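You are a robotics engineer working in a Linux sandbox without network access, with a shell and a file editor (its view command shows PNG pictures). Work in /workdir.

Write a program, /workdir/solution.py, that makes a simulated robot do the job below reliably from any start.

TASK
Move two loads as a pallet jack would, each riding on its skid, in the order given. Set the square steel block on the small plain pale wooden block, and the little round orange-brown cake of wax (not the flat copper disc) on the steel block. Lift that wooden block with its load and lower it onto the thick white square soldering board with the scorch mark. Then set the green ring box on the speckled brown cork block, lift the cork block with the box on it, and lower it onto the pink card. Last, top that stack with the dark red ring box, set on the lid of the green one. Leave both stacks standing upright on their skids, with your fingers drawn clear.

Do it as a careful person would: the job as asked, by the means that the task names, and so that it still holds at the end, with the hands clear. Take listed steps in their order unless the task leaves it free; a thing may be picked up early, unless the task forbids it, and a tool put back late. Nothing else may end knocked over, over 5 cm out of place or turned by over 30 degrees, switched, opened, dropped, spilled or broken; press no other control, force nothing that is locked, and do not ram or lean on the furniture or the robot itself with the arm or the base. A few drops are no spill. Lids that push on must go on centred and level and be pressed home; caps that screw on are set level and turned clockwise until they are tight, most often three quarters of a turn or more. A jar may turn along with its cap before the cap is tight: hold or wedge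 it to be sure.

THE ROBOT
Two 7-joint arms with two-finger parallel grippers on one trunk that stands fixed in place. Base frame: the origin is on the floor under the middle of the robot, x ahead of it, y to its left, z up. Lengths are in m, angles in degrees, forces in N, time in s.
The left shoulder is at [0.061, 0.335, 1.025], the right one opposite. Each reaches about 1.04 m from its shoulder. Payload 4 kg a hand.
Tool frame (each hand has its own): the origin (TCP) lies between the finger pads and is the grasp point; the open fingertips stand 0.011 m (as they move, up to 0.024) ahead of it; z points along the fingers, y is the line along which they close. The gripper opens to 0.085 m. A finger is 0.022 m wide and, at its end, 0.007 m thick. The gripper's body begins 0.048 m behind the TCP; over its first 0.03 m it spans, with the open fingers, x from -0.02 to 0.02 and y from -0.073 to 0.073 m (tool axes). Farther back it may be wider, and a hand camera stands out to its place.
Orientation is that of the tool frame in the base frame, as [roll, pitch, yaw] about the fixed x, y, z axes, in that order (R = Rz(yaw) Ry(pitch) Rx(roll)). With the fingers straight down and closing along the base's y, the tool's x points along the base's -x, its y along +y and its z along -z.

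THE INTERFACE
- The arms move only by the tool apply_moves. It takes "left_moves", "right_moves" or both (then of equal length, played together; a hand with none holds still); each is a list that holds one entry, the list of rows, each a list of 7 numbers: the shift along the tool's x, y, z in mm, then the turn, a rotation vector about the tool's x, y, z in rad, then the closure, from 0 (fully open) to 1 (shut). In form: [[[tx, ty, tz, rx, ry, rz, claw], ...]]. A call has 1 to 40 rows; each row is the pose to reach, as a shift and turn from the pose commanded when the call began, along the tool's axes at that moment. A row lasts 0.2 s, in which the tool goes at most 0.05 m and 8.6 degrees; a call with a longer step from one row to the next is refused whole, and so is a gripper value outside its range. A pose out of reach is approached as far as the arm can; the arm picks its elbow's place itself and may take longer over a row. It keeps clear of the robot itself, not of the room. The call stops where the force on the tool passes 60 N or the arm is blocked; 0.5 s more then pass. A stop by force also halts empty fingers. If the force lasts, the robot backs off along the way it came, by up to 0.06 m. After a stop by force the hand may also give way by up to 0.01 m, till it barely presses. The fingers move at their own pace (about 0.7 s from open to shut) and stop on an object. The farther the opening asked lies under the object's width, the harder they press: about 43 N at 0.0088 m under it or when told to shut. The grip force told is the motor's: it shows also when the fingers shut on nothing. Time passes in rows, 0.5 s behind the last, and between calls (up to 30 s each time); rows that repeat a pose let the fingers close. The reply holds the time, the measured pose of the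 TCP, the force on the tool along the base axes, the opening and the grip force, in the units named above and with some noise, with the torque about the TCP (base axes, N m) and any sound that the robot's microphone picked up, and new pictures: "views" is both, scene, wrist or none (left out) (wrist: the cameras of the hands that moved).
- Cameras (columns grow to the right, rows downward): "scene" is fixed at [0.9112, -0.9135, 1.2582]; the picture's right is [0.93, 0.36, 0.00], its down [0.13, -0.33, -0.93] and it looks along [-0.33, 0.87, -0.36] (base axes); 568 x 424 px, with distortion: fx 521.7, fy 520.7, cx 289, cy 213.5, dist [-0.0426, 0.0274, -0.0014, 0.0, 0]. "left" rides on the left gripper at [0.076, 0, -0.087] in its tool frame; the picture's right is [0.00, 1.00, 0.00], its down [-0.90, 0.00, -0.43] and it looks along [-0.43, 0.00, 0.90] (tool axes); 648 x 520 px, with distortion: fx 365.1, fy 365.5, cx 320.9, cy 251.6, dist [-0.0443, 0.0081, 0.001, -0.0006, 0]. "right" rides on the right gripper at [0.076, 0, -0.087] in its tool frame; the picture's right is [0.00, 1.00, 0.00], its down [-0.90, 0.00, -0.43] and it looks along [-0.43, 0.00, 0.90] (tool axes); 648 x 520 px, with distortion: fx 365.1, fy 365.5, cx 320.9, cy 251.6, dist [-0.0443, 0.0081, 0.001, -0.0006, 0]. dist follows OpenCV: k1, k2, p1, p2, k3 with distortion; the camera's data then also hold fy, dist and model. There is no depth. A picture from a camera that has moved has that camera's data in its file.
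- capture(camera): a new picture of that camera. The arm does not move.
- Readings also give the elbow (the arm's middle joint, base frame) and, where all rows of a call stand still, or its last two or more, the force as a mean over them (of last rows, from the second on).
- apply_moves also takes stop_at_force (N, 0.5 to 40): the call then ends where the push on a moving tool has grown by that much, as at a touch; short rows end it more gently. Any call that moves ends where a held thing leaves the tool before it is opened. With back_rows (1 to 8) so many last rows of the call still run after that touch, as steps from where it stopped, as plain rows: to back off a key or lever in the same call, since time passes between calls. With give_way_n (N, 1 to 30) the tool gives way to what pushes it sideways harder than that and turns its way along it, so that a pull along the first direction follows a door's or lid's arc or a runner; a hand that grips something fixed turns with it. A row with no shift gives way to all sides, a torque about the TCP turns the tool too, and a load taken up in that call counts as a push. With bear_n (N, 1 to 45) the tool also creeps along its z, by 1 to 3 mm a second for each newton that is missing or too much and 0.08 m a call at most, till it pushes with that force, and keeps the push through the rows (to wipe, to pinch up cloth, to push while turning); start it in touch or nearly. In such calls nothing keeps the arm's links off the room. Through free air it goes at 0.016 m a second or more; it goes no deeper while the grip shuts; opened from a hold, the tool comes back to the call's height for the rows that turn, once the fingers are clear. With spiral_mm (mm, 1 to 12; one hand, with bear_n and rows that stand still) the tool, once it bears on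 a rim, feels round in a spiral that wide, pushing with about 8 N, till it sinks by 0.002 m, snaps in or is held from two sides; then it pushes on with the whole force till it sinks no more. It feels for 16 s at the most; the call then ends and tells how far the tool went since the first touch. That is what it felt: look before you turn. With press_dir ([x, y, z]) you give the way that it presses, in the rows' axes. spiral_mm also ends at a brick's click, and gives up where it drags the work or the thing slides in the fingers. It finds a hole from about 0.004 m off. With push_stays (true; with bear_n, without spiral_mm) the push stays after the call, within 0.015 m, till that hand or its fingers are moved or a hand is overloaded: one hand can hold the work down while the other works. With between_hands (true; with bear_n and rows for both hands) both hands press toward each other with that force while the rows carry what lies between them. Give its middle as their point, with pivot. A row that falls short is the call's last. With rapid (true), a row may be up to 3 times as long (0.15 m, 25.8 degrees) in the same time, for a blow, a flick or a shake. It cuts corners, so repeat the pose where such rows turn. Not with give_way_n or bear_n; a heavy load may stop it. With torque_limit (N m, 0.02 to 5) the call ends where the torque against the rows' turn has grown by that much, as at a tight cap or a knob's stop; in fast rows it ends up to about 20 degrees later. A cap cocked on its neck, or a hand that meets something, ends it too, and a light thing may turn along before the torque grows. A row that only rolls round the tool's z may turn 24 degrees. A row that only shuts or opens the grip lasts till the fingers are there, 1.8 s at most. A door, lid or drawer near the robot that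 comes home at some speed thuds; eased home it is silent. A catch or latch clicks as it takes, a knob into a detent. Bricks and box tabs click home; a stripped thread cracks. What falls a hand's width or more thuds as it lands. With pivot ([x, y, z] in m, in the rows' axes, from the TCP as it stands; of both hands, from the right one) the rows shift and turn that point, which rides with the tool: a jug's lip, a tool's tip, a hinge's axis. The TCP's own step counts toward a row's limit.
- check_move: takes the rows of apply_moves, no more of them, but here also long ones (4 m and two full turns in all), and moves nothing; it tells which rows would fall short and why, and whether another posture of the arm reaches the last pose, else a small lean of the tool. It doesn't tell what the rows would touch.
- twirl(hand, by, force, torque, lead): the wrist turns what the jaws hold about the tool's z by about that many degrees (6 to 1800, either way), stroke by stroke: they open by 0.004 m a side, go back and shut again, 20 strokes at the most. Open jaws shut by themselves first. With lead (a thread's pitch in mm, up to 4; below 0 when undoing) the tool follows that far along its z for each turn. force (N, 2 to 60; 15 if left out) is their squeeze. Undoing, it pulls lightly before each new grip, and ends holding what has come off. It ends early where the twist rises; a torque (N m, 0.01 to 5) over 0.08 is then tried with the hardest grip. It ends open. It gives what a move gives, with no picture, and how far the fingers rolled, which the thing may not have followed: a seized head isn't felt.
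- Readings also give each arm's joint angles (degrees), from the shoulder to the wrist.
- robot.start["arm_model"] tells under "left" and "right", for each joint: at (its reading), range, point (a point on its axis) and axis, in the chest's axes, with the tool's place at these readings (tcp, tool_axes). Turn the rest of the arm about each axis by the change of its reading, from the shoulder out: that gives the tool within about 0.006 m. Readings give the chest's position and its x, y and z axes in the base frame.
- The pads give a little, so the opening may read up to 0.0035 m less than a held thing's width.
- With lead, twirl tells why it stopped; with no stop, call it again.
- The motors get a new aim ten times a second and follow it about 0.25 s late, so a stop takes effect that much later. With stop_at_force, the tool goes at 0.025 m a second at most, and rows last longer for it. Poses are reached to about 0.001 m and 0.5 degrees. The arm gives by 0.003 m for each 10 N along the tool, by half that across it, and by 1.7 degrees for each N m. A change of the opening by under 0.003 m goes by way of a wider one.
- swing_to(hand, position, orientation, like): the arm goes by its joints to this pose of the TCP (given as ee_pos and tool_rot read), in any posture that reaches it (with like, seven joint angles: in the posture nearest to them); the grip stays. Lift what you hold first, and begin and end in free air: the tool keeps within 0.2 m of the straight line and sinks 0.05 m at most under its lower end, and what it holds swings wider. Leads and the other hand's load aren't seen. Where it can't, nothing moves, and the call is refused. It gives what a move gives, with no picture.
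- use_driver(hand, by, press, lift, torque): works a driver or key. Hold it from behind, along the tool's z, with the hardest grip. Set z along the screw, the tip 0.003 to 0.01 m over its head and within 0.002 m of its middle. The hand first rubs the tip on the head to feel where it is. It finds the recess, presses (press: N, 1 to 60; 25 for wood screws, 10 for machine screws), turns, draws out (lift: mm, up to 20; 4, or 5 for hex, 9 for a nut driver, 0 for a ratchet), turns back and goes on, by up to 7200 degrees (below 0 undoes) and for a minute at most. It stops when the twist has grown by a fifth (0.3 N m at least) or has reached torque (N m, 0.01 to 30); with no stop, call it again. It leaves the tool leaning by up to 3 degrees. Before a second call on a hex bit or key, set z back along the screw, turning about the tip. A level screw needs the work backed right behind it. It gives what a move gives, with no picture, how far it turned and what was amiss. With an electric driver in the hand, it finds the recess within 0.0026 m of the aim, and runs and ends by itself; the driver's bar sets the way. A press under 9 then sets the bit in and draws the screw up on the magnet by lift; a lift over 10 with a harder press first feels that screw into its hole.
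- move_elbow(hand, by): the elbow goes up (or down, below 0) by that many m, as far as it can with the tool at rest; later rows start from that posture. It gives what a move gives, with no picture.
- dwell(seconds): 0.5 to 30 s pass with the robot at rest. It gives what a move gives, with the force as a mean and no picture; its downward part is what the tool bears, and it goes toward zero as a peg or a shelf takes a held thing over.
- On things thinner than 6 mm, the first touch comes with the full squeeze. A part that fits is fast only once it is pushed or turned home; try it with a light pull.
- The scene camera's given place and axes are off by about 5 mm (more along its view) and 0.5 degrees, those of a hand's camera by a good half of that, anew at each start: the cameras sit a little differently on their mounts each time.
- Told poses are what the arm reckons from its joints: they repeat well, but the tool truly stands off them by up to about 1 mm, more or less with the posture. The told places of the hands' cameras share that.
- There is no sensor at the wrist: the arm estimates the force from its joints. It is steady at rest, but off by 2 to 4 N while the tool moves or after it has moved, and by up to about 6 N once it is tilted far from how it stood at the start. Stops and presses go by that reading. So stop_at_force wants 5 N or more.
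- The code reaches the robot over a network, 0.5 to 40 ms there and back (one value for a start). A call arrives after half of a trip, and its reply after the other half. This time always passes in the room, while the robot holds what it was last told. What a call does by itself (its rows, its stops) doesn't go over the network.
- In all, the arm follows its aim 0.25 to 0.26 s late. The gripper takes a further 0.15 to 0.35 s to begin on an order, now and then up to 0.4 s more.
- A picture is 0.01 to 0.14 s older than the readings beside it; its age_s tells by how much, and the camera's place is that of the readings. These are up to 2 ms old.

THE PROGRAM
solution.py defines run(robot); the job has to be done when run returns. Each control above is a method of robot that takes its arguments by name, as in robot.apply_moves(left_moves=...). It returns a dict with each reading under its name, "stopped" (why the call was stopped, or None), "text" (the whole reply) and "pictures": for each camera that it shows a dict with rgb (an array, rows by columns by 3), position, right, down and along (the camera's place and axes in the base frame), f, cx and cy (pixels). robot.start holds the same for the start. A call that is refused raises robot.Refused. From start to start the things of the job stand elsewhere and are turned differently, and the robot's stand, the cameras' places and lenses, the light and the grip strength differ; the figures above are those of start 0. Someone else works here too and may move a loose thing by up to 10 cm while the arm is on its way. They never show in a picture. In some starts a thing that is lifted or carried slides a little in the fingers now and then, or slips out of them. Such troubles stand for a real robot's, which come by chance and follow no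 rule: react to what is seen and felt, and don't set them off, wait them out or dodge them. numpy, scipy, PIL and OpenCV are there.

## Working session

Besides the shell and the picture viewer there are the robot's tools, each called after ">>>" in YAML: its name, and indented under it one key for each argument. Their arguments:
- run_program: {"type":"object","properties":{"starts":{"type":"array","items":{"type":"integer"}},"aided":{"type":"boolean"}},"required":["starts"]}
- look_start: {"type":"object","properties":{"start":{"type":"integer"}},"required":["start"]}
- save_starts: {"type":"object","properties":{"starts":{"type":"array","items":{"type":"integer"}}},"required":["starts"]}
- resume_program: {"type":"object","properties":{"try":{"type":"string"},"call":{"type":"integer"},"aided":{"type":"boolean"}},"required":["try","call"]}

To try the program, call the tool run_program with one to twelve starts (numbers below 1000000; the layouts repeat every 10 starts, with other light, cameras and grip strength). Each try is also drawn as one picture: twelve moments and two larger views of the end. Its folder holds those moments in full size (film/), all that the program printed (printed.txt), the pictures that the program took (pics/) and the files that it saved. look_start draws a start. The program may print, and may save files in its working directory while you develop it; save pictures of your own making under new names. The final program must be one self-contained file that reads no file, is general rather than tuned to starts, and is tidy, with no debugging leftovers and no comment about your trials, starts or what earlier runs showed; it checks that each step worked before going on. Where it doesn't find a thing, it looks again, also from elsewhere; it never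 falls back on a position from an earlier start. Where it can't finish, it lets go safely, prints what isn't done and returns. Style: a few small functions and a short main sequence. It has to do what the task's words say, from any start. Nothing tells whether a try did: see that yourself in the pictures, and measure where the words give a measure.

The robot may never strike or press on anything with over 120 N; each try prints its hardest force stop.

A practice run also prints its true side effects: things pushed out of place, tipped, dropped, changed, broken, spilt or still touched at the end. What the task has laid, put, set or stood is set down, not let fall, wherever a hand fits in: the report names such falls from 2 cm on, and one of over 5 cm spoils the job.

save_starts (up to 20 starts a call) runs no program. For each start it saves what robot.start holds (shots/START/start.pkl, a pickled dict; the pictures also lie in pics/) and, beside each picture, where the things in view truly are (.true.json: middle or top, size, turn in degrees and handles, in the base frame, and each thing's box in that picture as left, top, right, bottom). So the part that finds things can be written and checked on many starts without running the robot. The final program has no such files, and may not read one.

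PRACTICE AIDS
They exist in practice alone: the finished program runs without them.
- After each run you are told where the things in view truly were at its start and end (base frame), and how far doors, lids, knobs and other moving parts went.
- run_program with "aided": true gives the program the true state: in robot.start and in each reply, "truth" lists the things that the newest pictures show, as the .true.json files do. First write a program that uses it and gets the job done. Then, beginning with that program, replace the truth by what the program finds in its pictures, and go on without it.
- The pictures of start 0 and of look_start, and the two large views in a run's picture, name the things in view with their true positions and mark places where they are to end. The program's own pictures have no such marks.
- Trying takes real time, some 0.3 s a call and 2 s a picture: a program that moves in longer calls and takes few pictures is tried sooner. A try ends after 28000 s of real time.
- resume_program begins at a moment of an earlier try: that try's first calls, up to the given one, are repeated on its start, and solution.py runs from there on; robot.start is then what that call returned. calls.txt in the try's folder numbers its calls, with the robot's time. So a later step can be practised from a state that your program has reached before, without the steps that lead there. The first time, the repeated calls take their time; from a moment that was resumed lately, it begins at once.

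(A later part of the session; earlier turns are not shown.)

```bash
cd /workdir/dev && sed -n 420,830p main.py
```

```text
    def stack(self, name):
        """The thing and all that rides on it, from the bottom up."""
        return [name] + sorted((other for other in self.places if self.above(other, name)),
                               key=lambda other: self.places[other][2])

    def settled(self, name):
        """The place that the thing would have, flat on whatever is under its middle."""
        place = self.places[name]
        floors = [self.places[other] for other in self.places if self.above(name, other)]
        floor = min([np.r_[0, 0, BENCH, 0, 0, 0], *floors], key=lambda floor: local(place, floor)[2])
        return np.r_[place[:2], place[2] - local(place, floor)[2] + SIZE[name][2], place[3], floor[4:]]

    def rests_on(self, name, base):
        if name not in self.places or base not in self.places:
            return False
        under, slack = self.places[base], min(0.006, SIZE[name][1] / 8)
        return (abs(local(self.seat(name), under)[2]) < 0.006
                and within(solid(name, self.places[name]), base, under, slack))

    def heights(self, without):
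        heights = GRID[..., 2]
        for name in self.places.keys() - without:
            corners = solid(name, self.places[name])
            top = cv2.fillConvexPoly(0 * heights, cv2.convexHull(cells(corners)), corners[:, 2].max())
            heights = np.maximum(heights, top)
        return heights

    def grounded(self, name):
        """Whether the thing lies flat on the bench, clear of the board."""
        corners = solid(name, self.places[name])
        column, row = cells(corners).T
        return max(corners[:, 2].max() - SIZE[name][2], self.heights(GRIP)[row, column].max()) < BENCH + 0.008

    def free_spot(self, heights):
        """A place on the bare bench with room round it, near the robot."""
        bare = (np.maximum(heights, self.clutter) <= BENCH) & (GRID[..., 0] > self.front - 0.02)
        room = ndimage.distance_transform_edt(bare) * CELL
        merit = 10 * np.minimum(room, 0.075) - GRID[..., 0] - 0.3 * np.abs(np.abs(GRID[..., 1]) - 0.2)
        return np.r_[GRID.reshape(-1, 3)[merit.argmax()], 0, 0, 0]

    def locate(self, views):
        """Find all things from the top down, then settle them on their supports from the bottom up."""
        last, self.places = self.places, {}
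        for name in THINGS:
            worth, place = Fit(name, views, self.solids()).find(last.get(name), self.seat(LOAD.get(name)))
            if last and "lying " + name in SIZE and not near(place, last.get(name)):
                name, worth, place = how_it_fell(name, worth, place, views, self.solids())
            if worth > GOOD:
                self.places[name] = place
        for name, place in reversed(self.places.items()):
            fit = self.fit(name, views)
            flat = fit.slide(self.settled(name))
            if abs(flat[2] - place[2]) < 0.006 or fit.quality(flat) > 0.75 * fit.quality(place):
                self.places[name] = flat
        self.front = self.front or min((place[0] for place in self.places.values()), default=0)
        self.clutter = clutter(views, self.solids(), self.front)

    def fit(self, name, views):
        return Fit(name, views, self.solids(self.places[name][2] + 0.003))

    def hidden(self, name, view):
        return self.fit(name, [view]).sides(self.places[name][None])[1].max() <= 0.12

    def grade(self, name, view, update=False):
        """How well the thing shows where it is believed to be; a good match may correct the belief."""
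        fit = self.fit(name, [view])
        place = fit.slide(self.places[name])
        quality = fit.quality(place, sides=1)
        if update and quality > GOOD:
            self.places[name] = place
        return quality

    def follow(self, names, before, after):
        """Move these things along with a hand that went from one pose to another."""
        swing = turn(after) * turn(before).inv()
        for name in names:
            place = self.places[name]
            self.places[name] = np.r_[after[:3] + swing.apply(place[:3] - before[:3]),
                                      (swing * attitude(place)).as_euler("zyx", degrees=True)]


# Moving

class Arm:
    def __init__(self, robot, side):
        self.robot, self.side, self.sign = robot, side, 1 if side == "left" else -1
        self.claw, self.gains, self.mount = 0.0, None, None
        roll = robot.start[side + "_joint angles"][6]
        self.read(robot.start, -90 * self.sign * np.sign(roll))

    def read(self, reply, heading):
        """Take in a reply; the heading given tells which way round the wrist is wound."""
        angles = reply[self.side + "_tool_rot"]
        self.reply, self.axes = reply, Rotation.from_euler("xyz", angles, degrees=True)
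        self.pose = np.r_[reply[self.side + "_ee_pos"], heading + wrap(angles[2] - heading), -angles[1]]
        self.width = reply[self.side + "_gripper_width"]
        self.holding = reply[self.side + "_grasp_force"] > 1.2

    def rows(self, poses):
        back = self.axes.inv()
        return {self.side + "_moves": [[[*1000 * back.apply(pose[:3] - self.pose[:3]),
                                         *(back * turn(pose)).as_rotvec(), self.claw] for pose in poses]]}

    def move(self, *poses, step=0.045, **options):
        """Go through these poses, easing in and out, at most a step a row; returns why it stopped, if it did."""
        way = np.vstack([self.pose, *poses])
        legs = np.diff(way, axis=0)
        rows = np.maximum(np.linalg.norm(legs[:, :3], axis=1) / step, np.linalg.norm(legs[:, 3:], axis=1) / 7)
        marks = np.r_[0, np.cumsum(rows)]
        calls = int(marks[-1] / 24) + 1
        n = int(marks[-1] / calls * np.pi / 2) + 2
        ease = 0.5 - 0.5 * np.cos(np.pi * np.r_[1:n + 1, n] / n)
        for call in range(calls):
            path = np.column_stack([np.interp(marks[-1] * (call + ease) / calls, marks, axis) for axis in way.T])
            reply = self.robot.apply_moves(**self.rows(path), **options)
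            self.read(reply, (self.pose[3] + path[-1, 3]) / 2)
            if reply["stopped"]:
                return reply["stopped"]
        return None

    def go(self, *poses, **options):
        """Like move, but anything short of arriving is trouble."""
        stopped = self.move(*poses, **options)
        if stopped or np.linalg.norm(self.pose[:3] - poses[-1][:3]) > 0.012:
            raise Trouble(f"the {self.side} hand did not arrive: {stopped or 'out of reach'}")

    def reaches(self, *poses):
        way = [self.pose, *poses]
        path = np.vstack([np.linspace(a, b, 4)[1:] for a, b in zip(way, way[1:])])
        return "short" not in self.robot.check_move(**self.rows(path))["text"]

    def aim_jaws(self, width):
        """Set the opening that the fingers take up during the next move."""
        self.claw = float(np.clip(1 - width / OPEN, 0, 1))

    def grip(self, width):
        self.aim_jaws(width)
        self.read(self.robot.apply_moves(**{self.side + "_moves": [[[0] * 6 + [self.claw]]]}), self.pose[3])

    def shot(self):
        return self.robot.capture(camera=self.side)["pictures"][self.side], self.pose, self.width

    def view(self):
        return View(*self.shot(), self.gains, self.mount)

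    def touch_down(self, height):
        """Sink gently until something is felt at this height, or twice at some other."""
        goal = height - 0.004
        for _ in range(12):
            low = np.r_[self.pose[:2], max(goal, BENCH + 0.01), self.pose[3:]]
            if not self.move(low, step=0.002, stop_at_force=7):
                goal -= 0.015
            elif abs(self.pose[2] - height) < 0.003 or not self.holding:
                return
            else:
                height = self.pose[2]
                self.move(self.pose + 0.005 * UP)

    def withdraw(self):
        """Set down anything still held, rise clear and wait at the side."""
        if self.holding:
            self.touch_down(self.pose[2])
            self.grip(self.width + 0.016)
        for _ in range(2):
            if self.pose[2] < BENCH + 0.15:
                self.move(np.r_[self.pose[:2], BENCH + 0.17, self.pose[3:]], step=0.025)
        self.aim_jaws(OPEN)
        rest = np.array([0.49, 0.42 * self.sign, 1.14, 0, 25])
        if np.linalg.norm(self.pose[:3] - rest[:3]) > 0.05:
            self.move(rest)

    def strain(self, pose):
        """A cost for stretching or winding the arm to this pose."""
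        wrist = pose[:3] - turn(pose).apply([0, 0, 0.31]) - [0.061, 0.335 * self.sign, 0.965]
        reach, twist = np.linalg.norm(wrist), abs(pose[3] - np.degrees(np.arctan2(wrist[1], wrist[0])))
        if reach > 0.725 or twist > 150:
            return np.inf
        return 200 * max(reach - 0.62, 0) ** 2 + 100 * max(0.38 - reach, 0) ** 2 + (twist / 120) ** 2


def hold(width, depth, tilt):
    """The tool point's offset, in tool axes, from a spot that the pads cover and reach this far below."""
    end, lean = tip(width), np.radians(tilt)
    offset = [(0.011 - end) * np.sin(lean), 0, end * np.cos(lean) + 0.011 * abs(np.sin(lean)) - depth]
    return turn([0, 0, 0, 0, tilt]).inv().apply(offset)


def pose_at(spot, offset, heading, tilt):
    return np.r_[spot[:3] + turn([0, 0, 0, heading, tilt]).apply(offset), heading, tilt]


class Transfer:
    """A thing, with what rides on it, goes onto a base; given none, onto a free spot of the bench."""

    def __init__(self, bench, name, base, failed):
        self.bench, self.name, self.base, self.toppled = bench, name, base, name != kind(name)
        self.size, (self.depth, self.squeeze) = SIZE[name], GRIP[kind(name)]
        self.stack = bench.stack(self.name)
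        self.heights = bench.heights(self.stack)
        self.start = self.middle()
        self.goal = bench.places[base] if base else bench.free_spot(self.heights)
        self.tall = bench.places[self.stack[-1]][2] - self.start[2] + self.size[2] / 2
        self.tried = [old.pick for old in failed if np.linalg.norm(old.start[:3] - self.start[:3]) < 0.012]
        self.arm = self.gap = self.pick = self.drop = None

    def middle(self):
        """The place of the thing's middle; if it leans, as low as its support lets it be."""
        place, flat = self.bench.places[self.name], self.bench.settled(self.name)
        x, y, z = placed([0, 0, -self.size[2] / 2], place)[0]
        return np.r_[x, y, max(flat[2] - self.size[2] / 2, z - 0.014), place[3:]]

    def options(self, arm, gap, spot, offset, period, tilt, margins):
        """Costs and poses of the ways to have the fingers round the thing at a spot."""
        points = hand_points(gap)
        for heading in wrap(spot[3] + np.arange(0, 360, period)):
            pose = pose_at(spot, offset, heading, tilt)
            if (cost := arm.strain(pose)) < np.inf:
                hand = turn(pose).apply(points) + pose[:3]
                sure, guessed = (sum(headroom(hand, heights) < 0.001 for heights in maps) for maps in margins)
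                askew = abs(turn(pose).apply([0, 1, 0]) @ attitude(spot).apply([0, 0, 1]))
                yield cost + sure ** 2 / 6 + guessed ** 2 / 12 + 10 * askew, pose

    def ways(self):
        """Each way's cost, its tilt at the pick, the turn that it gives and the period of its headings."""
        ways = [(20 * self.toppled + (tilt / 35) ** 2, tilt, 0, symmetry(self.name)) for tilt in range(0, 56, 5)]
        if self.toppled:
            period = 360 if self.name.startswith("lying") and kind(self.name) in BOXES else symmetry(self.name)
            rolls = (70, 60, 50) if self.name.startswith("lying") else (75, 70)
            ways += [((70 - roll) / 10, 55 - roll, roll, period) for roll in rolls]
        return ways

    def plan(self, arms):
        """Choose hand, opening, tilt and headings: in easy reach, clear of other things, unlike failed tries."""
        margins = [[widen(heights, k * CELL) for k in range(7)] for heights in (self.heights, self.bench.clutter)]
        plans = []
        for arm, spare, (effort, tilt, roll, period) in itertools.product(arms, (0.024, 0.013), self.ways()):
            gap, offset = min(OPEN, self.size[1] + spare), hold(self.size[1], self.depth, tilt)
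            rise = (self.size[2] * np.cos(np.radians(roll)) + self.size[0] * np.sin(np.radians(roll))) / 2
            picks = self.options(arm, gap, self.start, offset, period, tilt, margins)
            drops = self.options(arm, gap, self.goal + [0, 0, rise, 0, 0, 0], offset,
                                 period if self.base else 30, tilt + roll, margins)
            for (first, pick), (second, drop) in itertools.product(picks, drops):
                cost = effort + first + second + 1.5 * (spare < 0.02) + ((drop[3] - pick[3]) / 150) ** 2
                cost += sum(np.abs((pick - old)[3:] / [30, 12]).max() < 1 for old in self.tried)
                plans.append((cost, arm, gap, pick, drop))
        for _, arm, gap, pick, drop in sorted(plans, key=lambda plan: plan[0])[:60]:
            if arm.reaches(pick + 0.13 * UP, pick, pick + 0.05 * UP, drop + 0.05 * UP, drop, drop + 0.13 * UP):
                self.arm, self.gap, self.pick, self.drop = arm, gap, pick, drop
                return
        raise Trouble(f"no hand can take the {self.name} to its place")

    def shows(self, view, names, least, update=False):
        """Whether a look finds these things in place; after two vain tries from one place, the survey is trusted."""
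        grades = [self.bench.grade(name, view, update) for name in names]
        return (min if update else max)(grades) > least or len(self.tried) >= 2

    def confirm(self, names, least, update=False):
        if not self.shows(self.arm.view(), names, least, update):
            raise Trouble(f"the {self.name} is not as it should be")

    def take(self):
        """Come down round the thing, seeing at each stage that it is still there, and grip it."""
        arm, (heading, tilt) = self.arm, self.pick[3:]
        arm.go(self.pick + 0.13 * UP)
        self.confirm(self.stack[1:] or self.stack, GOOD, update=True)
        middle = self.middle()
        heading += wrap(middle[3] - heading, symmetry(self.name))
        self.pick = pose_at(middle, hold(self.size[1], self.depth, tilt), heading, tilt)
        arm.aim_jaws(self.gap)
        arm.go(self.pick + (self.tall + 0.01) * UP)
        self.confirm(self.stack, FAINT)
        arm.move(self.pick, step=0.008, stop_at_force=10)
        if (early := arm.pose[2] - self.pick[2]) > 0.002:
            if middle[2] - self.depth + early > self.bench.places[self.name][2] - 0.007:
                raise Trouble(f"the fingers met something beside the {self.name}")
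            self.pick, self.drop = (pose + (early + 0.002) * UP for pose in (self.pick, self.drop))
            arm.go(self.pick)
        self.confirm(self.stack, FAINT)
        arm.grip(self.size[1] - self.squeeze)
        self.check_hold()

    def check_hold(self):
        if not self.arm.holding or abs(self.arm.width - self.size[1]) > 0.004:
            raise Trouble(f"the {self.name} is not in the fingers")

    def carry(self, start, end):
        """Carry the load from over one pose to over another, just clear of what lies between."""
        load = solid(self.name, self.bench.places[self.name])
        load = np.vstack([load, (load + self.bench.seat(self.name)[:3]) / 2])
        body = np.vstack([hand_points(self.arm.width), turn(start).inv().apply(load - start[:3])])
        ground = widen(np.maximum(self.heights, self.bench.clutter), 0.015).clip(BENCH + 0.012)
        path = np.linspace(start, end, 30)
        need = np.array([pose[2] + 0.02 - headroom(turn(pose).apply(body) + pose[:3], ground) for pose in path])
        along = np.linalg.norm((path - start) * [1, 1, 0, 0.001, 0.001], axis=1)
        path[:, 2] = (need - 0.7 * np.abs(along - along[:, None])).max(1)
        for poses, step in ((path[:1], 0.01), (path, 0.025)):
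            self.arm.go(*poses, step=step)
            self.check_hold()
        self.bench.follow(self.stack, start, self.arm.pose)

    def deliver(self):
        """Bring the load onto its base and let go; if the base has gone, bring it back."""
        arm, bench = self.arm, self.bench
        self.carry(self.pick, self.drop)
        over, view = arm.pose, arm.view()
        there = not self.base or bench.hidden(self.base, view) or self.shows(view, [self.base], FAINT)
        if not there or arm.move(self.drop + 0.018 * UP, step=0.008, stop_at_force=10):
            self.check_hold()
            self.carry(over, self.pick)
            raise Trouble(f"the way down is not as it should be for the {self.name}")
        arm.touch_down(self.drop[2])
        bench.follow(self.stack, over, self.drop)
        for name in self.stack:
            bench.places[name] = bench.settled(name)
        arm.grip(self.gap)
        arm.go(self.drop + (self.tall + 0.01) * UP, step=0.02)

    def check(self):
        """See from above that the load stands on its base; shut a lid that has come ajar."""
        arm, bench, name = self.arm, self.bench, self.name
        if not self.base:
            raise Trouble(f"the {name} has been moved to set it right")
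        arm.aim_jaws(OPEN)
        arm.go(self.drop + 0.13 * UP)
        if name in BOXES and bench.grade(name, arm.view()) < SURE:
            self.shut_lid()
        self.confirm(self.stack[1:] or self.stack, GOOD, update=True)
        if not all(bench.rests_on(*step) for step in STEPS if step[0] in self.stack):
            raise Trouble(f"the {name} does not sit well on the {self.base}")

    def shut_lid(self):
        arm, high = self.arm, self.arm.pose
        lid = pose_at(self.bench.places[self.name], hold(0, 0, high[4]), *high[3:])
        arm.grip(0)
        arm.go(lid + 0.04 * UP)
        arm.move(lid - 0.002 * UP, step=0.003, stop_at_force=7)
        arm.go(high)
        arm.grip(OPEN)


def transfer_for(bench, name, base, failed):
    """The transfer that does this step, or one that first stands its thing up or brings its skid onto the bench."""
    seen, skid = {kind(other): other for other in bench.places}, SKID.get(name)
    for needed in (name, base, skid or base):
        if needed not in seen:
            raise Trouble(f"the {needed} is not to be seen")
    if skid and not bench.grounded(skid):
        in_the_way = within(bench.places[seen[name]], skid, bench.places[skid], SIZE[name][0] / 2 + 0.025)
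        return Transfer(bench, seen[name] if in_the_way else skid, None, failed)
    return Transfer(bench, seen[name], base if seen[name] == name else None, failed)


def survey(arms, bench, shift):
    """Picture the whole bench from above with both hands, calibrate their cameras and locate everything."""
    views = []
    for arm in arms:
        shots = []
        for x, y in ((0.49, 0.14), (0.66, 0.14), (0.66, 0.42), (0.49, 0.42)):
            arm.move(np.array([x + shift, (y + shift) * arm.sign, 1.14, 0, 25]))
            shots.append(arm.shot())
        arm.gains = balance([shot[0] for shot in shots])
        arm.mount = mount_error([View(*shot, arm.gains) for shot in shots])
        views += [View(*shot, arm.gains, arm.mount) for shot in shots]
    bench.locate(views)


def withdraw(arms):
    for arm in arms:
        arm.withdraw()


def undone(bench):
    return [step for step in STEPS if not bench.rests_on(*step)]


def run(robot):
    arms, bench, failed = [Arm(robot, "left"), Arm(robot, "right")], Bench(), []
    for attempt in range(ATTEMPTS):
        withdraw(arms)
        survey(arms, bench, (0, 0.025, -0.025)[attempt % 3])
        if not undone(bench):
            print("Both stacks stand in place.")
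            return
        try:
            for name, base in undone(bench):
                step = transfer_for(bench, name, base, failed)
                step.plan(arms)
                failed.append(step)
                step.take()
                step.deliver()
                failed.pop()
                step.check()
                withdraw(arms)
        except (Trouble, robot.Refused) as trouble:
            print(f"Looking again: {trouble}.")
    withdraw(arms)
    print("Not done:", ", ".join(f"{name} onto {base}" for name, base in undone(bench)))
```

>>> run_program:
  starts: [300,301,302,303,304,305,306,307,308,309]

```text
start 300: the program ran to its end; ended at 311 s after 176 calls; force stops 0; side effects: none; picture: runs/022_start300/film.png
truly, at the start (base frame, m): steel bench block middle [0.587, 0.345, 0.862], turned 95.0 degrees; wooden block middle [0.591, 0.185, 0.861], turned -126.0 degrees; beeswax cake middle [0.822, 0.195, 0.86], turned -64.0 degrees; steel bench block top [0.587, 0.345, 0.872], turned 87.0 degrees; soldering board top [0.801, -0.065, 0.868], turned -90.0 degrees; ring box middle [0.6, -0.149, 0.865], turned 140.0 degrees; sanding block middle [0.599, 0.03, 0.868], turned 23.0 degrees; index card middle [0.78, -0.305, 0.854], turned -3.0 degrees; ring box middle [0.615, -0.457, 0.865], turned 159.0 degrees; green ring box lid middle [0.6, -0.149, 0.885], turned to -0.0 degrees (shut 0.0, open 95.0); copper blank middle [0.62, -0.41, 0.854], turned -90.0 degrees; red ring box lid middle [0.615, -0.457, 0.885], turned to -0.0 degrees (shut 0.0, open 95.0); small cup middle [0.786, 0.132, 0.866], turned -90.0 degrees
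truly, at the end (base frame, m): steel bench block middle [0.801, -0.066, 0.893], turned -5.0 degrees; wooden block middle [0.801, -0.065, 0.876], turned 176.0 degrees; beeswax cake middle [0.801, -0.07, 0.91], turned -129.0 degrees; steel bench block top [0.801, -0.066, 0.903], turned -13.0 degrees; soldering board top [0.801, -0.065, 0.868], turned -90.0 degrees; ring box middle [0.783, -0.304, 0.897], turned 87.0 degrees; sanding block middle [0.782, -0.305, 0.87], turned -3.0 degrees; index card middle [0.78, -0.305, 0.854], turned -3.0 degrees; ring box middle [0.782, -0.304, 0.933], turned 87.0 degrees; green ring box lid middle [0.783, -0.304, 0.917], turned to -0.0 degrees (shut 0.0, open 95.0); copper blank middle [0.62, -0.41, 0.854], turned -90.0 degrees; red ring box lid middle [0.782, -0.304, 0.953], turned to -0.0 degrees (shut 0.0, open 95.0); copper tongs middle [0.591, -0.645, 0.858], turned -90.0 degrees; tongs leg middle [0.61, -0.639, 0.858], turned to -0.0 degrees (shut 0.0, open 10.0); quench bowl middle [0.81, -0.44, 0.878], turned -90.0 degrees
truly, parts that move: green ring box lid turns from 0 (shut) to 95 (open) degrees: -0 at the start, -0 to -0 on the way, -0 at the end; red ring box lid turns from 0 (shut) to 95 (open) degrees: -0 at the start, -0 to -0 on the way, -0 at the end; tongs leg turns from 0 (shut) to 10 (open) degrees: -0 at the start, -0 to -0 on the way, -0 at the end; findings box catch turns from 0 (shut) to 80 (open) degrees: -0 at the start, -0 to -0 on the way, -0 at the end; findings box lid turns from 0 (shut) to 100 (open) degrees: -0 at the start, -0 to -0 on the way, -0 at the end
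Looking again: the wood is not in the fingers.
Both stacks stand in place.

start 301: the program ran to its end; ended at 267 s after 153 calls; force stops 0; side effects: none; picture: runs/022_start301/film.png
truly, at the start (base frame, m): steel bench block middle [0.542, 0.421, 0.862], turned 130.0 degrees; wooden block middle [0.671, 0.286, 0.861], turned -16.0 degrees; beeswax cake middle [0.825, 0.117, 0.86], turned -161.0 degrees; steel bench block top [0.542, 0.421, 0.872], turned 122.0 degrees; soldering board top [0.751, -0.065, 0.868], turned -90.0 degrees; ring box middle [0.653, -0.371, 0.865], turned 14.0 degrees; sanding block middle [0.53, 0.128, 0.868], turned 82.0 degrees; index card middle [0.553, -0.13, 0.854], turned -26.0 degrees; ring box middle [0.641, -0.508, 0.865], turned 85.0 degrees; green ring box lid middle [0.653, -0.371, 0.885], turned to -0.0 degrees (shut 0.0, open 95.0); copper blank middle [0.57, -0.41, 0.854], turned -90.0 degrees; small cup middle [0.736, 0.132, 0.866], turned -90.0 degrees
truly, at the end (base frame, m): steel bench block middle [0.75, -0.066, 0.893], turned 86.0 degrees; wooden block middle [0.751, -0.067, 0.876], turned -4.0 degrees; beeswax cake middle [0.75, -0.066, 0.91], turned -149.0 degrees; steel bench block top [0.75, -0.066, 0.903], turned 78.0 degrees; soldering board top [0.751, -0.065, 0.868], turned -90.0 degrees; ring box middle [0.551, -0.13, 0.897], turned 155.0 degrees; sanding block middle [0.554, -0.131, 0.87], turned 154.0 degrees; index card middle [0.553, -0.13, 0.854], turned -26.0 degrees; ring box middle [0.55, -0.129, 0.933], turned 65.0 degrees; green ring box lid middle [0.551, -0.13, 0.917], turned to -0.0 degrees (shut 0.0, open 95.0); copper blank middle [0.57, -0.41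, 0.854], turned -90.0 degrees; copper tongs middle [0.541, -0.645, 0.858], turned -90.0 degrees; tongs leg middle [0.56, -0.639, 0.858], turned to -0.0 degrees (shut 0.0, open 10.0); bottle cap middle [0.7, -0.705, 0.979], turned -90.0 degrees; quench bowl middle [0.76, -0.44, 0.878], turned -90.0 degrees; red ring box lid middle [0.55, -0.129, 0.953], turned to 0.0 degrees (shut 0.0, open 95.0)
truly, parts that move: green ring box lid turns from 0 (shut) to 95 (open) degrees: -0 at the start, -0 to -0 on the way, -0 at the end; red ring box lid turns from 0 (shut) to 95 (open) degrees: -0 at the start, -0 to 0.1 on the way, 0 at the end; tongs leg turns from 0 (shut) to 10 (open) degrees: -0 at the start, -0 to -0 on the way, -0 at the end; findings box catch turns from 0 (shut) to 80 (open) degrees: -0 at the start, -0 to -0 on the way, -0 at the end; igniter button slides from 0 (shut) to 5 (open) mm: -0 at the start, -0 to -0 on the way, -0 at the end; findings box lid turns from 0 (shut) to 100 (open) degrees: -0 at the start, -0 to -0 on the way, -0 at the end
Both stacks stand in place.

start 302: the program ran to its end; ended at 378 s after 208 calls; force stops 0; side effects: none; picture: runs/022_start302/film.png
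truly, at the start (base frame, m): steel bench block middle [0.505, 0.395, 0.862], turned -87.0 degrees; wooden block middle [0.604, 0.352, 0.861], turned -103.0 degrees; beeswax cake middle [0.498, 0.246, 0.86], turned 128.0 degrees; steel bench block top [0.505, 0.395, 0.872], turned -95.0 degrees; soldering board top [0.751, -0.015, 0.868], turned -90.0 degrees; ring box middle [0.577, -0.274, 0.865], turned 155.0 degrees; sanding block middle [0.54, 0.036, 0.868], turned -12.0 degrees; index card middle [0.639, -0.435, 0.854], turned 90.0 degrees; ring box middle [0.548, -0.444, 0.865], turned -126.0 degrees; green ring box lid middle [0.577, -0.274, 0.885], turned to -0.0 degrees (shut 0.0, open 95.0); copper blank middle [0.57, -0.36, 0.854], turned -90.0 degrees; red ring box lid middle [0.548, -0.444, 0.885], turned to -0.0 degrees (shut 0.0, open 95.0)
truly, at the end (base frame, m): steel bench block middle [0.75, -0.014, 0.893], turned 176.0 degrees; wooden block middle [0.75, -0.016, 0.876], turned 176.0 degrees; beeswax cake middle [0.749, -0.013, 0.91], turned 48.0 degrees; steel bench block top [0.75, -0.014, 0.903], turned 168.0 degrees; soldering board top [0.751, -0.015, 0.868], turned -90.0 degrees; ring box middle [0.642, -0.436, 0.897], turned 90.0 degrees; sanding block middle [0.64, -0.436, 0.87], turned -89.0 degrees; index card middle [0.639, -0.435, 0.854], turned 90.0 degrees; ring box middle [0.641, -0.435, 0.933], turned -90.0 degrees; green ring box lid middle [0.642, -0.436, 0.917], turned to -0.0 degrees (shut 0.0, open 95.0); red ring box lid middle [0.641, -0.435, 0.953], turned to -0.0 degrees (shut 0.0, open 95.0); copper blank middle [0.57, -0.36, 0.854], turned -90.0 degrees; copper tongs middle [0.541, -0.595, 0.858], turned -90.0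 degrees; tongs leg middle [0.56, -0.589, 0.858], turned to -0.0 degrees (shut 0.0, open 10.0); bottle cap middle [0.7, -0.655, 0.979], turned -90.0 degrees; quench bowl middle [0.76, -0.39, 0.878], turned -90.0 degrees
truly, parts that move: green ring box lid turns from 0 (shut) to 95 (open) degrees: -0 at the start, -0 to -0 on the way, -0 at the end; red ring box lid turns from 0 (shut) to 95 (open) degrees: -0 at the start, -0 to -0 on the way, -0 at the end; tongs leg turns from 0 (shut) to 10 (open) degrees: -0 at the start, -0 to -0 on the way, -0 at the end; findings box catch turns from 0 (shut) to 80 (open) degrees: -0 at the start, -0 to -0 on the way, -0 at the end; gas slider slides from 0 (shut) to 8 (open) mm: 0 at the start, 0 to 0 on the way, 0 at the end
Looking again: the steel is not as it should be.
Looking again: the right hand did not arrive: stopped in row 13 (right hand): the held thing left the tool; the commanded pose is now the measured one.
Both stacks stand in place.

start 303: the program ran to its end; ended at 254 s after 146 calls; force stops 0; side effects: none; picture: runs/022_start303/film.png
truly, at the start (base frame, m): steel bench block middle [0.574, 0.343, 0.862], turned -47.0 degrees; wooden block middle [0.679, 0.151, 0.861], turned -83.0 degrees; beeswax cake middle [0.707, 0.368, 0.86], turned 177.0 degrees; steel bench block top [0.574, 0.343, 0.872], turned -55.0 degrees; soldering board top [0.801, -0.065, 0.868], turned -90.0 degrees; ring box middle [0.622, -0.185, 0.865], turned -111.0 degrees; sanding block middle [0.577, 0.021, 0.868], turned 77.0 degrees; index card middle [0.71, -0.29, 0.854], turned 0.0 degrees; ring box middle [0.615, -0.339, 0.865], turned -12.0 degrees; green ring box lid middle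 [0.622, -0.185, 0.885], turned to -0.0 degrees (shut 0.0, open 95.0); red ring box lid middle [0.615, -0.339, 0.885], turned to -0.0 degrees (shut 0.0, open 95.0); copper blank middle [0.62, -0.41, 0.854], turned -90.0 degrees; slate tile middle [0.792, -0.078, 0.855], turned -96.0 degrees
truly, at the end (base frame, m): steel bench block middle [0.801, -0.068, 0.893], turned -4.0 degrees; wooden block middle [0.801, -0.067, 0.876], turned -4.0 degrees; beeswax cake middle [0.802, -0.068, 0.91], turned -113.0 degrees; steel bench block top [0.801, -0.068, 0.903], turned -12.0 degrees; soldering board top [0.801, -0.065, 0.868], turned -90.0 degrees; ring box middle [0.71, -0.286, 0.897], turned -179.0 degrees; sanding block middle [0.707, -0.288, 0.87], turned 0.0 degrees; index card middle [0.71, -0.29, 0.854], turned 0.0 degrees; ring box middle [0.709, -0.285, 0.933], turned -89.0 degrees; green ring box lid middle [0.71, -0.286, 0.917], turned to -0.0 degrees (shut 0.0, open 95.0); copper blank middle [0.62, -0.41, 0.854], turned -90.0 degrees; red ring box lid middle [0.709, -0.285, 0.953], turned to -0.0 degrees (shut 0.0, open 95.0); copper tongs middle [0.591, -0.645, 0.858], turned -90.0 degrees; tongs leg middle [0.61, -0.639, 0.858], turned to -0.0 degrees (shut 0.0, open 10.0); bottle cap middle [0.75, -0.705, 0.979], turned -90.0 degrees; quench bowl middle [0.81, -0.44, 0.878], turned -90.0 degrees
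truly, parts that move: green ring box lid turns from 0 (shut) to 95 (open) degrees: -0 at the start, -0 to -0 on the way, -0 at the end; red ring box lid turns from 0 (shut) to 95 (open) degrees: -0 at the start, -0 to -0 on the way, -0 at the end; tongs leg turns from 0 (shut) to 10 (open) degrees: -0 at the start, -0 to -0 on the way, -0 at the end; findings box catch turns from 0 (shut) to 80 (open) degrees: -0 at the start, -0 to -0 on the way, -0 at the end; findings box lid turns from 0 (shut) to 100 (open) degrees: -0 at the start, -0 to -0 on the way, -0 at the end; igniter button slides from 0 (shut) to 5 (open) mm: -0 at the start, -0 to -0 on the way, -0 at the end
Both stacks stand in place.

start 304: the program ran to its end; ended at 263 s after 151 calls; force stops 0; side effects: none; picture: runs/022_start304/film.png
truly, at the start (base frame, m): steel bench block middle [0.722, 0.441, 0.862], turned 94.0 degrees; wooden block middle [0.717, 0.24, 0.861], turned -117.0 degrees; beeswax cake middle [0.634, 0.248, 0.86], turned 2.0 degrees; steel bench block top [0.722, 0.441, 0.872], turned 86.0 degrees; soldering board top [0.801, -0.115, 0.868], turned -90.0 degrees; ring box middle [0.556, -0.189, 0.865], turned -68.0 degrees; sanding block middle [0.588, -0.092, 0.868], turned -172.0 degrees; index card middle [0.692, -0.338, 0.854], turned -172.0 degrees; ring box middle [0.684, -0.447, 0.865], turned 114.0 degrees; green ring box lid middle [0.556, -0.189, 0.885], turned to -0.0 degrees (shut 0.0, open 95.0); red ring box lid middle [0.684, -0.447, 0.885], turned to -0.0 degrees (shut 0.0, open 95.0)
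truly, at the end (base frame, m): steel bench block middle [0.799, -0.112, 0.893], turned -3.0 degrees; wooden block middle [0.799, -0.113, 0.876], turned 176.0 degrees; beeswax cake middle [0.799, -0.112, 0.91], turned -61.0 degrees; steel bench block top [0.799, -0.112, 0.903], turned -11.0 degrees; soldering board top [0.801, -0.115, 0.868], turned -90.0 degrees; ring box middle [0.692, -0.334, 0.897], turned -82.0 degrees; sanding block middle [0.695, -0.335, 0.87], turned -172.0 degrees; index card middle [0.692, -0.338, 0.854], turned -172.0 degrees; ring box middle [0.693, -0.333, 0.933], turned 99.0 degrees; green ring box lid middle [0.692, -0.334, 0.917], turned to -0.0 degrees (shut 0.0, open 95.0); red ring box lid middle [0.693, -0.333, 0.953], turned to -0.0 degrees (shut 0.0, open 95.0); copper blank middle [0.62, -0.46, 0.854], turned -90.0 degrees; copper tongs middle [0.591, -0.695, 0.858], turned -90.0 degrees; tongs leg middle [0.61, -0.689, 0.858], turned to -0.0 degrees (shut 0.0, open 10.0); quench bowl middle [0.81, -0.49, 0.878], turned -90.0 degrees; bottle cap middle [0.75, -0.755, 0.979], turned -90.0 degrees
truly, parts that move: green ring box lid turns from 0 (shut) to 95 (open) degrees: -0 at the start, -0 to -0 on the way, -0 at the end; red ring box lid turns from 0 (shut) to 95 (open) degrees: -0 at the start, -0 to -0 on the way, -0 at the end; tongs leg turns from 0 (shut) to 10 (open) degrees: -0 at the start, -0 to -0 on the way, -0 at the end; findings box catch turns from 0 (shut) to 80 (open) degrees: -0 at the start, -0 to -0 on the way, -0 at the end; findings box lid turns from 0 (shut) to 100 (open) degrees: -0 at the start, -0 to -0 on the way, -0 at the end; igniter button slides from 0 (shut) to 5 (open) mm: -0 at the start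, -0 to -0 on the way, -0 at the end; gas slider slides from 0 (shut) to 8 (open) mm: 0 at the start, 0 to 0 on the way, 0 at the end
Both stacks stand in place.

start 305: the program ran to its end; ended at 258 s after 147 calls; force stops 0; side effects: none; picture: runs/022_start305/film.png
truly, at the start (base frame, m): steel bench block middle [0.799, 0.216, 0.862], turned 154.0 degrees; wooden block middle [0.631, 0.184, 0.861], turned 43.0 degrees; beeswax cake middle [0.71, 0.338, 0.86], turned 163.0 degrees; steel bench block top [0.799, 0.216, 0.872], turned 146.0 degrees; soldering board top [0.801, -0.065, 0.868], turned -90.0 degrees; ring box middle [0.613, -0.218, 0.865], turned -75.0 degrees; sanding block middle [0.591, -0.113, 0.868], turned 93.0 degrees; index card middle [0.767, -0.328, 0.854], turned -3.0 degrees; ring box middle [0.557, -0.499, 0.865], turned -76.0 degrees; green ring box lid middle [0.613, -0.218, 0.885], turned to -0.0 degrees (shut 0.0, open 95.0); red ring box lid middle [0.557, -0.499, 0.885], turned to -0.0 degrees (shut 0.0, open 95.0); copper blank middle [0.62, -0.41, 0.854], turned -90.0 degrees; copper tongs middle [0.591, -0.645, 0.858], turned -90.0 degrees; tongs leg middle [0.61, -0.639, 0.858], turned to -0.0 degrees (shut 0.0, open 10.0); quench bowl middle [0.81, -0.44, 0.878], turned -90.0 degrees
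truly, at the end (base frame, m): steel bench block middle [0.802, -0.062, 0.893], turned 86.0 degrees; wooden block middle [0.802, -0.064, 0.876], turned -3.0 degrees; beeswax cake middle [0.804, -0.063, 0.91], turned 115.0 degrees; steel bench block top [0.802, -0.062, 0.903], turned 78.0 degrees; soldering board top [0.801, -0.065, 0.868], turned -90.0 degrees; ring box middle [0.768, -0.33, 0.897], turned -93.0 degrees; sanding block middle [0.767, -0.329, 0.87], turned -4.0 degrees; index card middle [0.767, -0.328, 0.854], turned -3.0 degrees; ring box middle [0.768, -0.33, 0.933], turned -93.0 degrees; green ring box lid middle [0.768, -0.33, 0.917], turned to -0.0 degrees (shut 0.0, open 95.0); copper blank middle [0.62, -0.41, 0.854], turned -90.0 degrees; red ring box lid middle [0.768, -0.33, 0.953], turned to -0.0 degrees (shut 0.0, open 95.0); copper tongs middle [0.591, -0.645, 0.858], turned -90.0 degrees; tongs leg middle [0.61, -0.639, 0.858], turned to -0.0 degrees (shut 0.0, open 10.0); bottle cap middle [0.75, -0.705, 0.979], turned -90.0 degrees; quench bowl middle [0.81, -0.44, 0.878], turned -90.0 degrees
truly, parts that move: green ring box lid turns from 0 (shut) to 95 (open) degrees: -0 at the start, -0 to -0 on the way, -0 at the end; red ring box lid turns from 0 (shut) to 95 (open) degrees: -0 at the start, -0 to -0 on the way, -0 at the end; tongs leg turns from 0 (shut) to 10 (open) degrees: -0 at the start, -0 to -0 on the way, -0 at the end; findings box catch turns from 0 (shut) to 80 (open) degrees: -0 at the start, -0 to -0 on the way, -0 at the end; findings box lid turns from 0 (shut) to 100 (open) degrees: -0 at the start, -0 to -0 on the way, -0 at the end
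Both stacks stand in place.

start 306: the program ran to its end; ended at 258 s after 147 calls; force stops 0; side effects: none; picture: runs/022_start306/film.png
truly, at the start (base frame, m): steel bench block middle [0.695, 0.39, 0.862], turned -141.0 degrees; wooden block middle [0.652, 0.225, 0.861], turned 89.0 degrees; beeswax cake middle [0.751, 0.303, 0.86], turned 29.0 degrees; steel bench block top [0.695, 0.39, 0.872], turned -149.0 degrees; soldering board top [0.751, -0.015, 0.868], turned -90.0 degrees; ring box middle [0.519, -0.352, 0.865], turned 65.0 degrees; sanding block middle [0.564, 0.005, 0.868], turned -68.0 degrees; index card middle [0.561, -0.128, 0.856], turned -166.0 degrees; ring box middle [0.653, -0.328, 0.865], turned 153.0 degrees; green ring box lid middle [0.519, -0.352, 0.885], turned to -0.0 degrees (shut 0.0, open 95.0); copper blank middle [0.57, -0.36, 0.854], turned -90.0 degrees; red ring box lid middle [0.653, -0.328, 0.885], turned to -0.0 degrees (shut 0.0, open 95.0)
truly, at the end (base frame, m): steel bench block middle [0.752, -0.013, 0.893], turned -93.0 degrees; wooden block middle [0.754, -0.015, 0.876], turned 176.0 degrees; beeswax cake middle [0.752, -0.014, 0.91], turned 115.0 degrees; steel bench block top [0.752, -0.013, 0.903], turned -101.0 degrees; soldering board top [0.751, -0.015, 0.868], turned -90.0 degrees; ring box middle [0.559, -0.129, 0.899], turned 14.0 degrees; sanding block middle [0.559, -0.129, 0.872], turned -166.0 degrees; index card middle [0.56, -0.128, 0.856], turned -167.0 degrees; ring box middle [0.558, -0.13, 0.934], turned -166.0 degrees; green ring box lid middle [0.559, -0.129, 0.918], turned to -0.0 degrees (shut 0.0, open 95.0); copper blank middle [0.57, -0.36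, 0.854], turned -90.0 degrees; copper tongs middle [0.541, -0.595, 0.858], turned -90.0 degrees; tongs leg middle [0.56, -0.589, 0.858], turned to -0.0 degrees (shut 0.0, open 10.0); bottle cap middle [0.7, -0.655, 0.979], turned -90.0 degrees; cleaning solution bottle middle [0.7, -0.655, 0.918], turned -90.0 degrees; quench bowl middle [0.76, -0.39, 0.878], turned -90.0 degrees
truly, parts that move: green ring box lid turns from 0 (shut) to 95 (open) degrees: -0 at the start, -0 to 0.1 on the way, -0 at the end; red ring box lid turns from 0 (shut) to 95 (open) degrees: -0 at the start, -0 to -0 on the way, -0 at the end; tongs leg turns from 0 (shut) to 10 (open) degrees: -0 at the start, -0 to -0 on the way, -0 at the end; findings box catch turns from 0 (shut) to 80 (open) degrees: -0 at the start, -0 to -0 on the way, -0 at the end; igniter button slides from 0 (shut) to 5 (open) mm: -0 at the start, -0 to -0 on the way, -0 at the end; findings box lid turns from 0 (shut) to 100 (open) degrees: -0 at the start, -0 to -0 on the way, -0 at the end
Both stacks stand in place.

start 307: the program ran to its end; ended at 290 s after 169 calls; force stops 0; side effects: none; picture: runs/022_start307/film.png
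truly, at the start (base frame, m): steel bench block middle [0.523, 0.316, 0.862], turned -170.0 degrees; wooden block middle [0.665, 0.284, 0.861], turned 37.0 degrees; beeswax cake middle [0.655, 0.117, 0.86], turned -17.0 degrees; steel bench block top [0.523, 0.316, 0.872], turned -178.0 degrees; soldering board top [0.751, -0.065, 0.868], turned -90.0 degrees; ring box middle [0.583, -0.007, 0.865], turned -88.0 degrees; sanding block middle [0.544, 0.098, 0.868], turned -152.0 degrees; index card middle [0.651, -0.293, 0.856], turned -160.0 degrees; ring box middle [0.523, -0.095, 0.865], turned 165.0 degrees; green ring box lid middle [0.583, -0.007, 0.885], turned to -0.0 degrees (shut 0.0, open 95.0); red ring box lid middle [0.523, -0.095, 0.885], turned to -0.0 degrees (shut 0.0, open 95.0); copper blank middle [0.57, -0.41, 0.854], turned -90.0 degrees; small cup middle [0.736, 0.132, 0.866], turned -90.0 degrees; slate tile middle [0.742, -0.078, 0.855], turned -95.0 degrees; soldering board middle [0.751, -0.065, 0.862], turned -94.0 degrees; polishing point middle [0.759, 0.1, 0.86], turned -82.0 degrees
truly, at the end (base frame, m): steel bench block middle [0.752, -0.064, 0.893], turned 177.0 degrees; wooden block middle [0.751, -0.065, 0.876], turned -4.0 degrees; beeswax cake middle [0.753, -0.064, 0.91], turned -57.0 degrees; steel bench block top [0.752, -0.064, 0.903], turned 169.0 degrees; soldering board top [0.751, -0.065, 0.868], turned -90.0 degrees; ring box middle [0.651, -0.29, 0.898], turned -70.0 degrees; sanding block middle [0.65, -0.293, 0.871], turned -160.0 degrees; index card middle [0.651, -0.295, 0.855], turned -162.0 degrees; ring box middle [0.651, -0.29, 0.934], turned -160.0 degrees; green ring box lid middle [0.651, -0.291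, 0.918], turned to -0.0 degrees (shut 0.0, open 95.0); red ring box lid middle [0.65, -0.29, 0.954], turned to -0.0 degrees (shut 0.0, open 95.0); copper blank middle [0.57, -0.41, 0.854], turned -90.0 degrees; copper tongs middle [0.541, -0.645, 0.858], turned -90.0 degrees; tongs leg middle [0.56, -0.639, 0.858], turned to -0.0 degrees (shut 0.0, open 10.0); quench bowl middle [0.76, -0.44, 0.878], turned -90.0 degrees
truly, parts that move: green ring box lid turns from 0 (shut) to 95 (open) degrees: -0 at the start, -0 to -0 on the way, -0 at the end; red ring box lid turns from 0 (shut) to 95 (open) degrees: -0 at the start, -0 to -0 on the way, -0 at the end; findings box catch turns from 0 (shut) to 80 (open) degrees: -0 at the start, -0 to -0 on the way, -0 at the end; findings box lid turns from 0 (shut) to 100 (open) degrees: -0 at the start, -0 to -0 on the way, -0 at the end; igniter button slides from 0 (shut) to 5 (open) mm: -0 at the start, -0 to -0 on the way, -0 at the end; tongs leg turns from 0 (shut) to 10 (open) degrees: -0 at the start, -0 to -0 on the way, -0 at the end
Looking again: the wax is not as it should be.
Both stacks stand in place.

start 308: the program ran to its end; ended at 261 s after 149 calls; force stops 0; side effects: none; picture: runs/022_start308/film.png
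truly, at the start (base frame, m): steel bench block middle [0.603, 0.445, 0.862], turned -157.0 degrees; wooden block middle [0.67, 0.184, 0.861], turned -110.0 degrees; beeswax cake middle [0.839, 0.364, 0.86], turned 81.0 degrees; steel bench block top [0.603, 0.445, 0.872], turned -165.0 degrees; soldering board top [0.801, -0.065, 0.868], turned -90.0 degrees; ring box middle [0.551, -0.133, 0.865], turned -85.0 degrees; sanding block middle [0.594, -0.015, 0.868], turned 87.0 degrees; index card middle [0.628, -0.492, 0.854], turned 177.0 degrees; ring box middle [0.632, -0.196, 0.865], turned -125.0 degrees; green ring box lid middle [0.551, -0.133, 0.885], turned to -0.0 degrees (shut 0.0, open 95.0); red ring box lid middle [0.632, -0.196, 0.885], turned to -0.0 degrees (shut 0.0, open 95.0); small cup middle [0.786, 0.132, 0.866], turned -90.0 degrees; polishing point middle [0.809, 0.1, 0.86], turned -82.0 degrees
truly, at the end (base frame, m): steel bench block middle [0.8, -0.06, 0.893], turned 87.0 degrees; wooden block middle [0.797, -0.063, 0.876], turned 176.0 degrees; beeswax cake middle [0.801, -0.06, 0.91], turned 3.0 degrees; steel bench block top [0.8, -0.06, 0.903], turned 79.0 degrees; soldering board top [0.801, -0.065, 0.868], turned -90.0 degrees; ring box middle [0.628, -0.491, 0.897], turned 176.0 degrees; sanding block middle [0.625, -0.491, 0.87], turned -3.0 degrees; index card middle [0.628, -0.492, 0.854], turned 177.0 degrees; ring box middle [0.629, -0.489, 0.933], turned -95.0 degrees; green ring box lid middle [0.628, -0.491, 0.917], turned to -0.0 degrees (shut 0.0, open 95.0); red ring box lid middle [0.629, -0.489, 0.953], turned to -0.0 degrees (shut 0.0, open 95.0); copper blank middle [0.62, -0.41, 0.854], turned -90.0 degrees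; copper tongs middle [0.591, -0.645, 0.858], turned -90.0 degrees; tongs leg middle [0.61, -0.639, 0.858], turned to -0.0 degrees (shut 0.0, open 10.0); bottle cap middle [0.75, -0.705, 0.979], turned -90.0 degrees; quench bowl middle [0.81, -0.44, 0.878], turned -90.0 degrees
truly, parts that move: green ring box lid turns from 0 (shut) to 95 (open) degrees: -0 at the start, -0 to -0 on the way, -0 at the end; red ring box lid turns from 0 (shut) to 95 (open) degrees: -0 at the start, -0 to -0 on the way, -0 at the end; tongs leg turns from 0 (shut) to 10 (open) degrees: -0 at the start, -0 to -0 on the way, -0 at the end; findings box catch turns from 0 (shut) to 80 (open) degrees: -0 at the start, -0 to -0 on the way, -0 at the end; findings box lid turns from 0 (shut) to 100 (open) degrees: -0 at the start, -0 to -0 on the way, -0 at the end; igniter button slides from 0 (shut) to 5 (open) mm: -0 at the start, -0 to -0 on the way, -0 at the end
Both stacks stand in place.

start 309: the program ran to its end; ended at 270 s after 150 calls; force stops 0; side effects: none; picture: runs/022_start309/film.png
truly, at the start (base frame, m): steel bench block middle [0.794, 0.258, 0.862], turned 165.0 degrees; wooden block middle [0.627, 0.065, 0.861], turned 54.0 degrees; beeswax cake middle [0.87, 0.139, 0.86], turned -133.0 degrees; steel bench block top [0.794, 0.258, 0.872], turned 157.0 degrees; soldering board top [0.851, -0.115, 0.868], turned -90.0 degrees; ring box middle [0.603, -0.192, 0.865], turned 74.0 degrees; sanding block middle [0.628, -0.047, 0.868], turned 175.0 degrees; index card middle [0.829, -0.348, 0.856], turned -29.0 degrees; ring box middle [0.678, -0.376, 0.865], turned 9.0 degrees; green ring box lid middle [0.603, -0.192, 0.885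], turned to -0.0 degrees (shut 0.0, open 95.0); red ring box lid middle [0.678, -0.376, 0.885], turned to -0.0 degrees (shut 0.0, open 95.0); copper blank middle [0.67, -0.46, 0.854], turned -90.0 degrees
truly, at the end (base frame, m): steel bench block middle [0.849, -0.113, 0.893], turned 86.0 degrees; wooden block middle [0.85, -0.112, 0.876], turned -4.0 degrees; beeswax cake middle [0.848, -0.114, 0.91], turned 164.0 degrees; steel bench block top [0.849, -0.113, 0.903], turned 78.0 degrees; soldering board top [0.851, -0.115, 0.868], turned -90.0 degrees; ring box middle [0.83, -0.347, 0.898], turned 63.0 degrees; sanding block middle [0.829, -0.348, 0.871], turned 153.0 degrees; index card middle [0.828, -0.35, 0.855], turned -25.0 degrees; ring box middle [0.83, -0.347, 0.934], turned -26.0 degrees; green ring box lid middle [0.83, -0.347, 0.918], turned to -0.0 degrees (shut 0.0, open 95.0); copper blank middle [0.67, -0.46, 0.854], turned -90.0 degrees; red ring box lid middle [0.831, -0.347, 0.954], turned to -0.0 degrees (shut 0.0, open 95.0); copper tongs middle [0.641, -0.695, 0.858], turned -90.0 degrees; tongs leg middle [0.66, -0.689, 0.858], turned to -0.0 degrees (shut 0.0, open 10.0); quench bowl middle [0.86, -0.49, 0.878], turned -90.0 degrees
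truly, parts that move: green ring box lid turns from 0 (shut) to 95 (open) degrees: -0 at the start, -0 to -0 on the way, -0 at the end; red ring box lid turns from 0 (shut) to 95 (open) degrees: -0 at the start, -0 to -0 on the way, -0 at the end; tongs leg turns from 0 (shut) to 10 (open) degrees: -0 at the start, -0 to -0 on the way, -0 at the end; findings box catch turns from 0 (shut) to 80 (open) degrees: -0 at the start, -0 to -0 on the way, -0 at the end; findings box lid turns from 0 (shut) to 100 (open) degrees: -0 at the start, -0 to -0 on the way, -0 at the end; igniter button slides from 0 (shut) to 5 (open) mm: -0 at the start, -0 to -0 on the way, -0 at the end
Both stacks stand in place.
```

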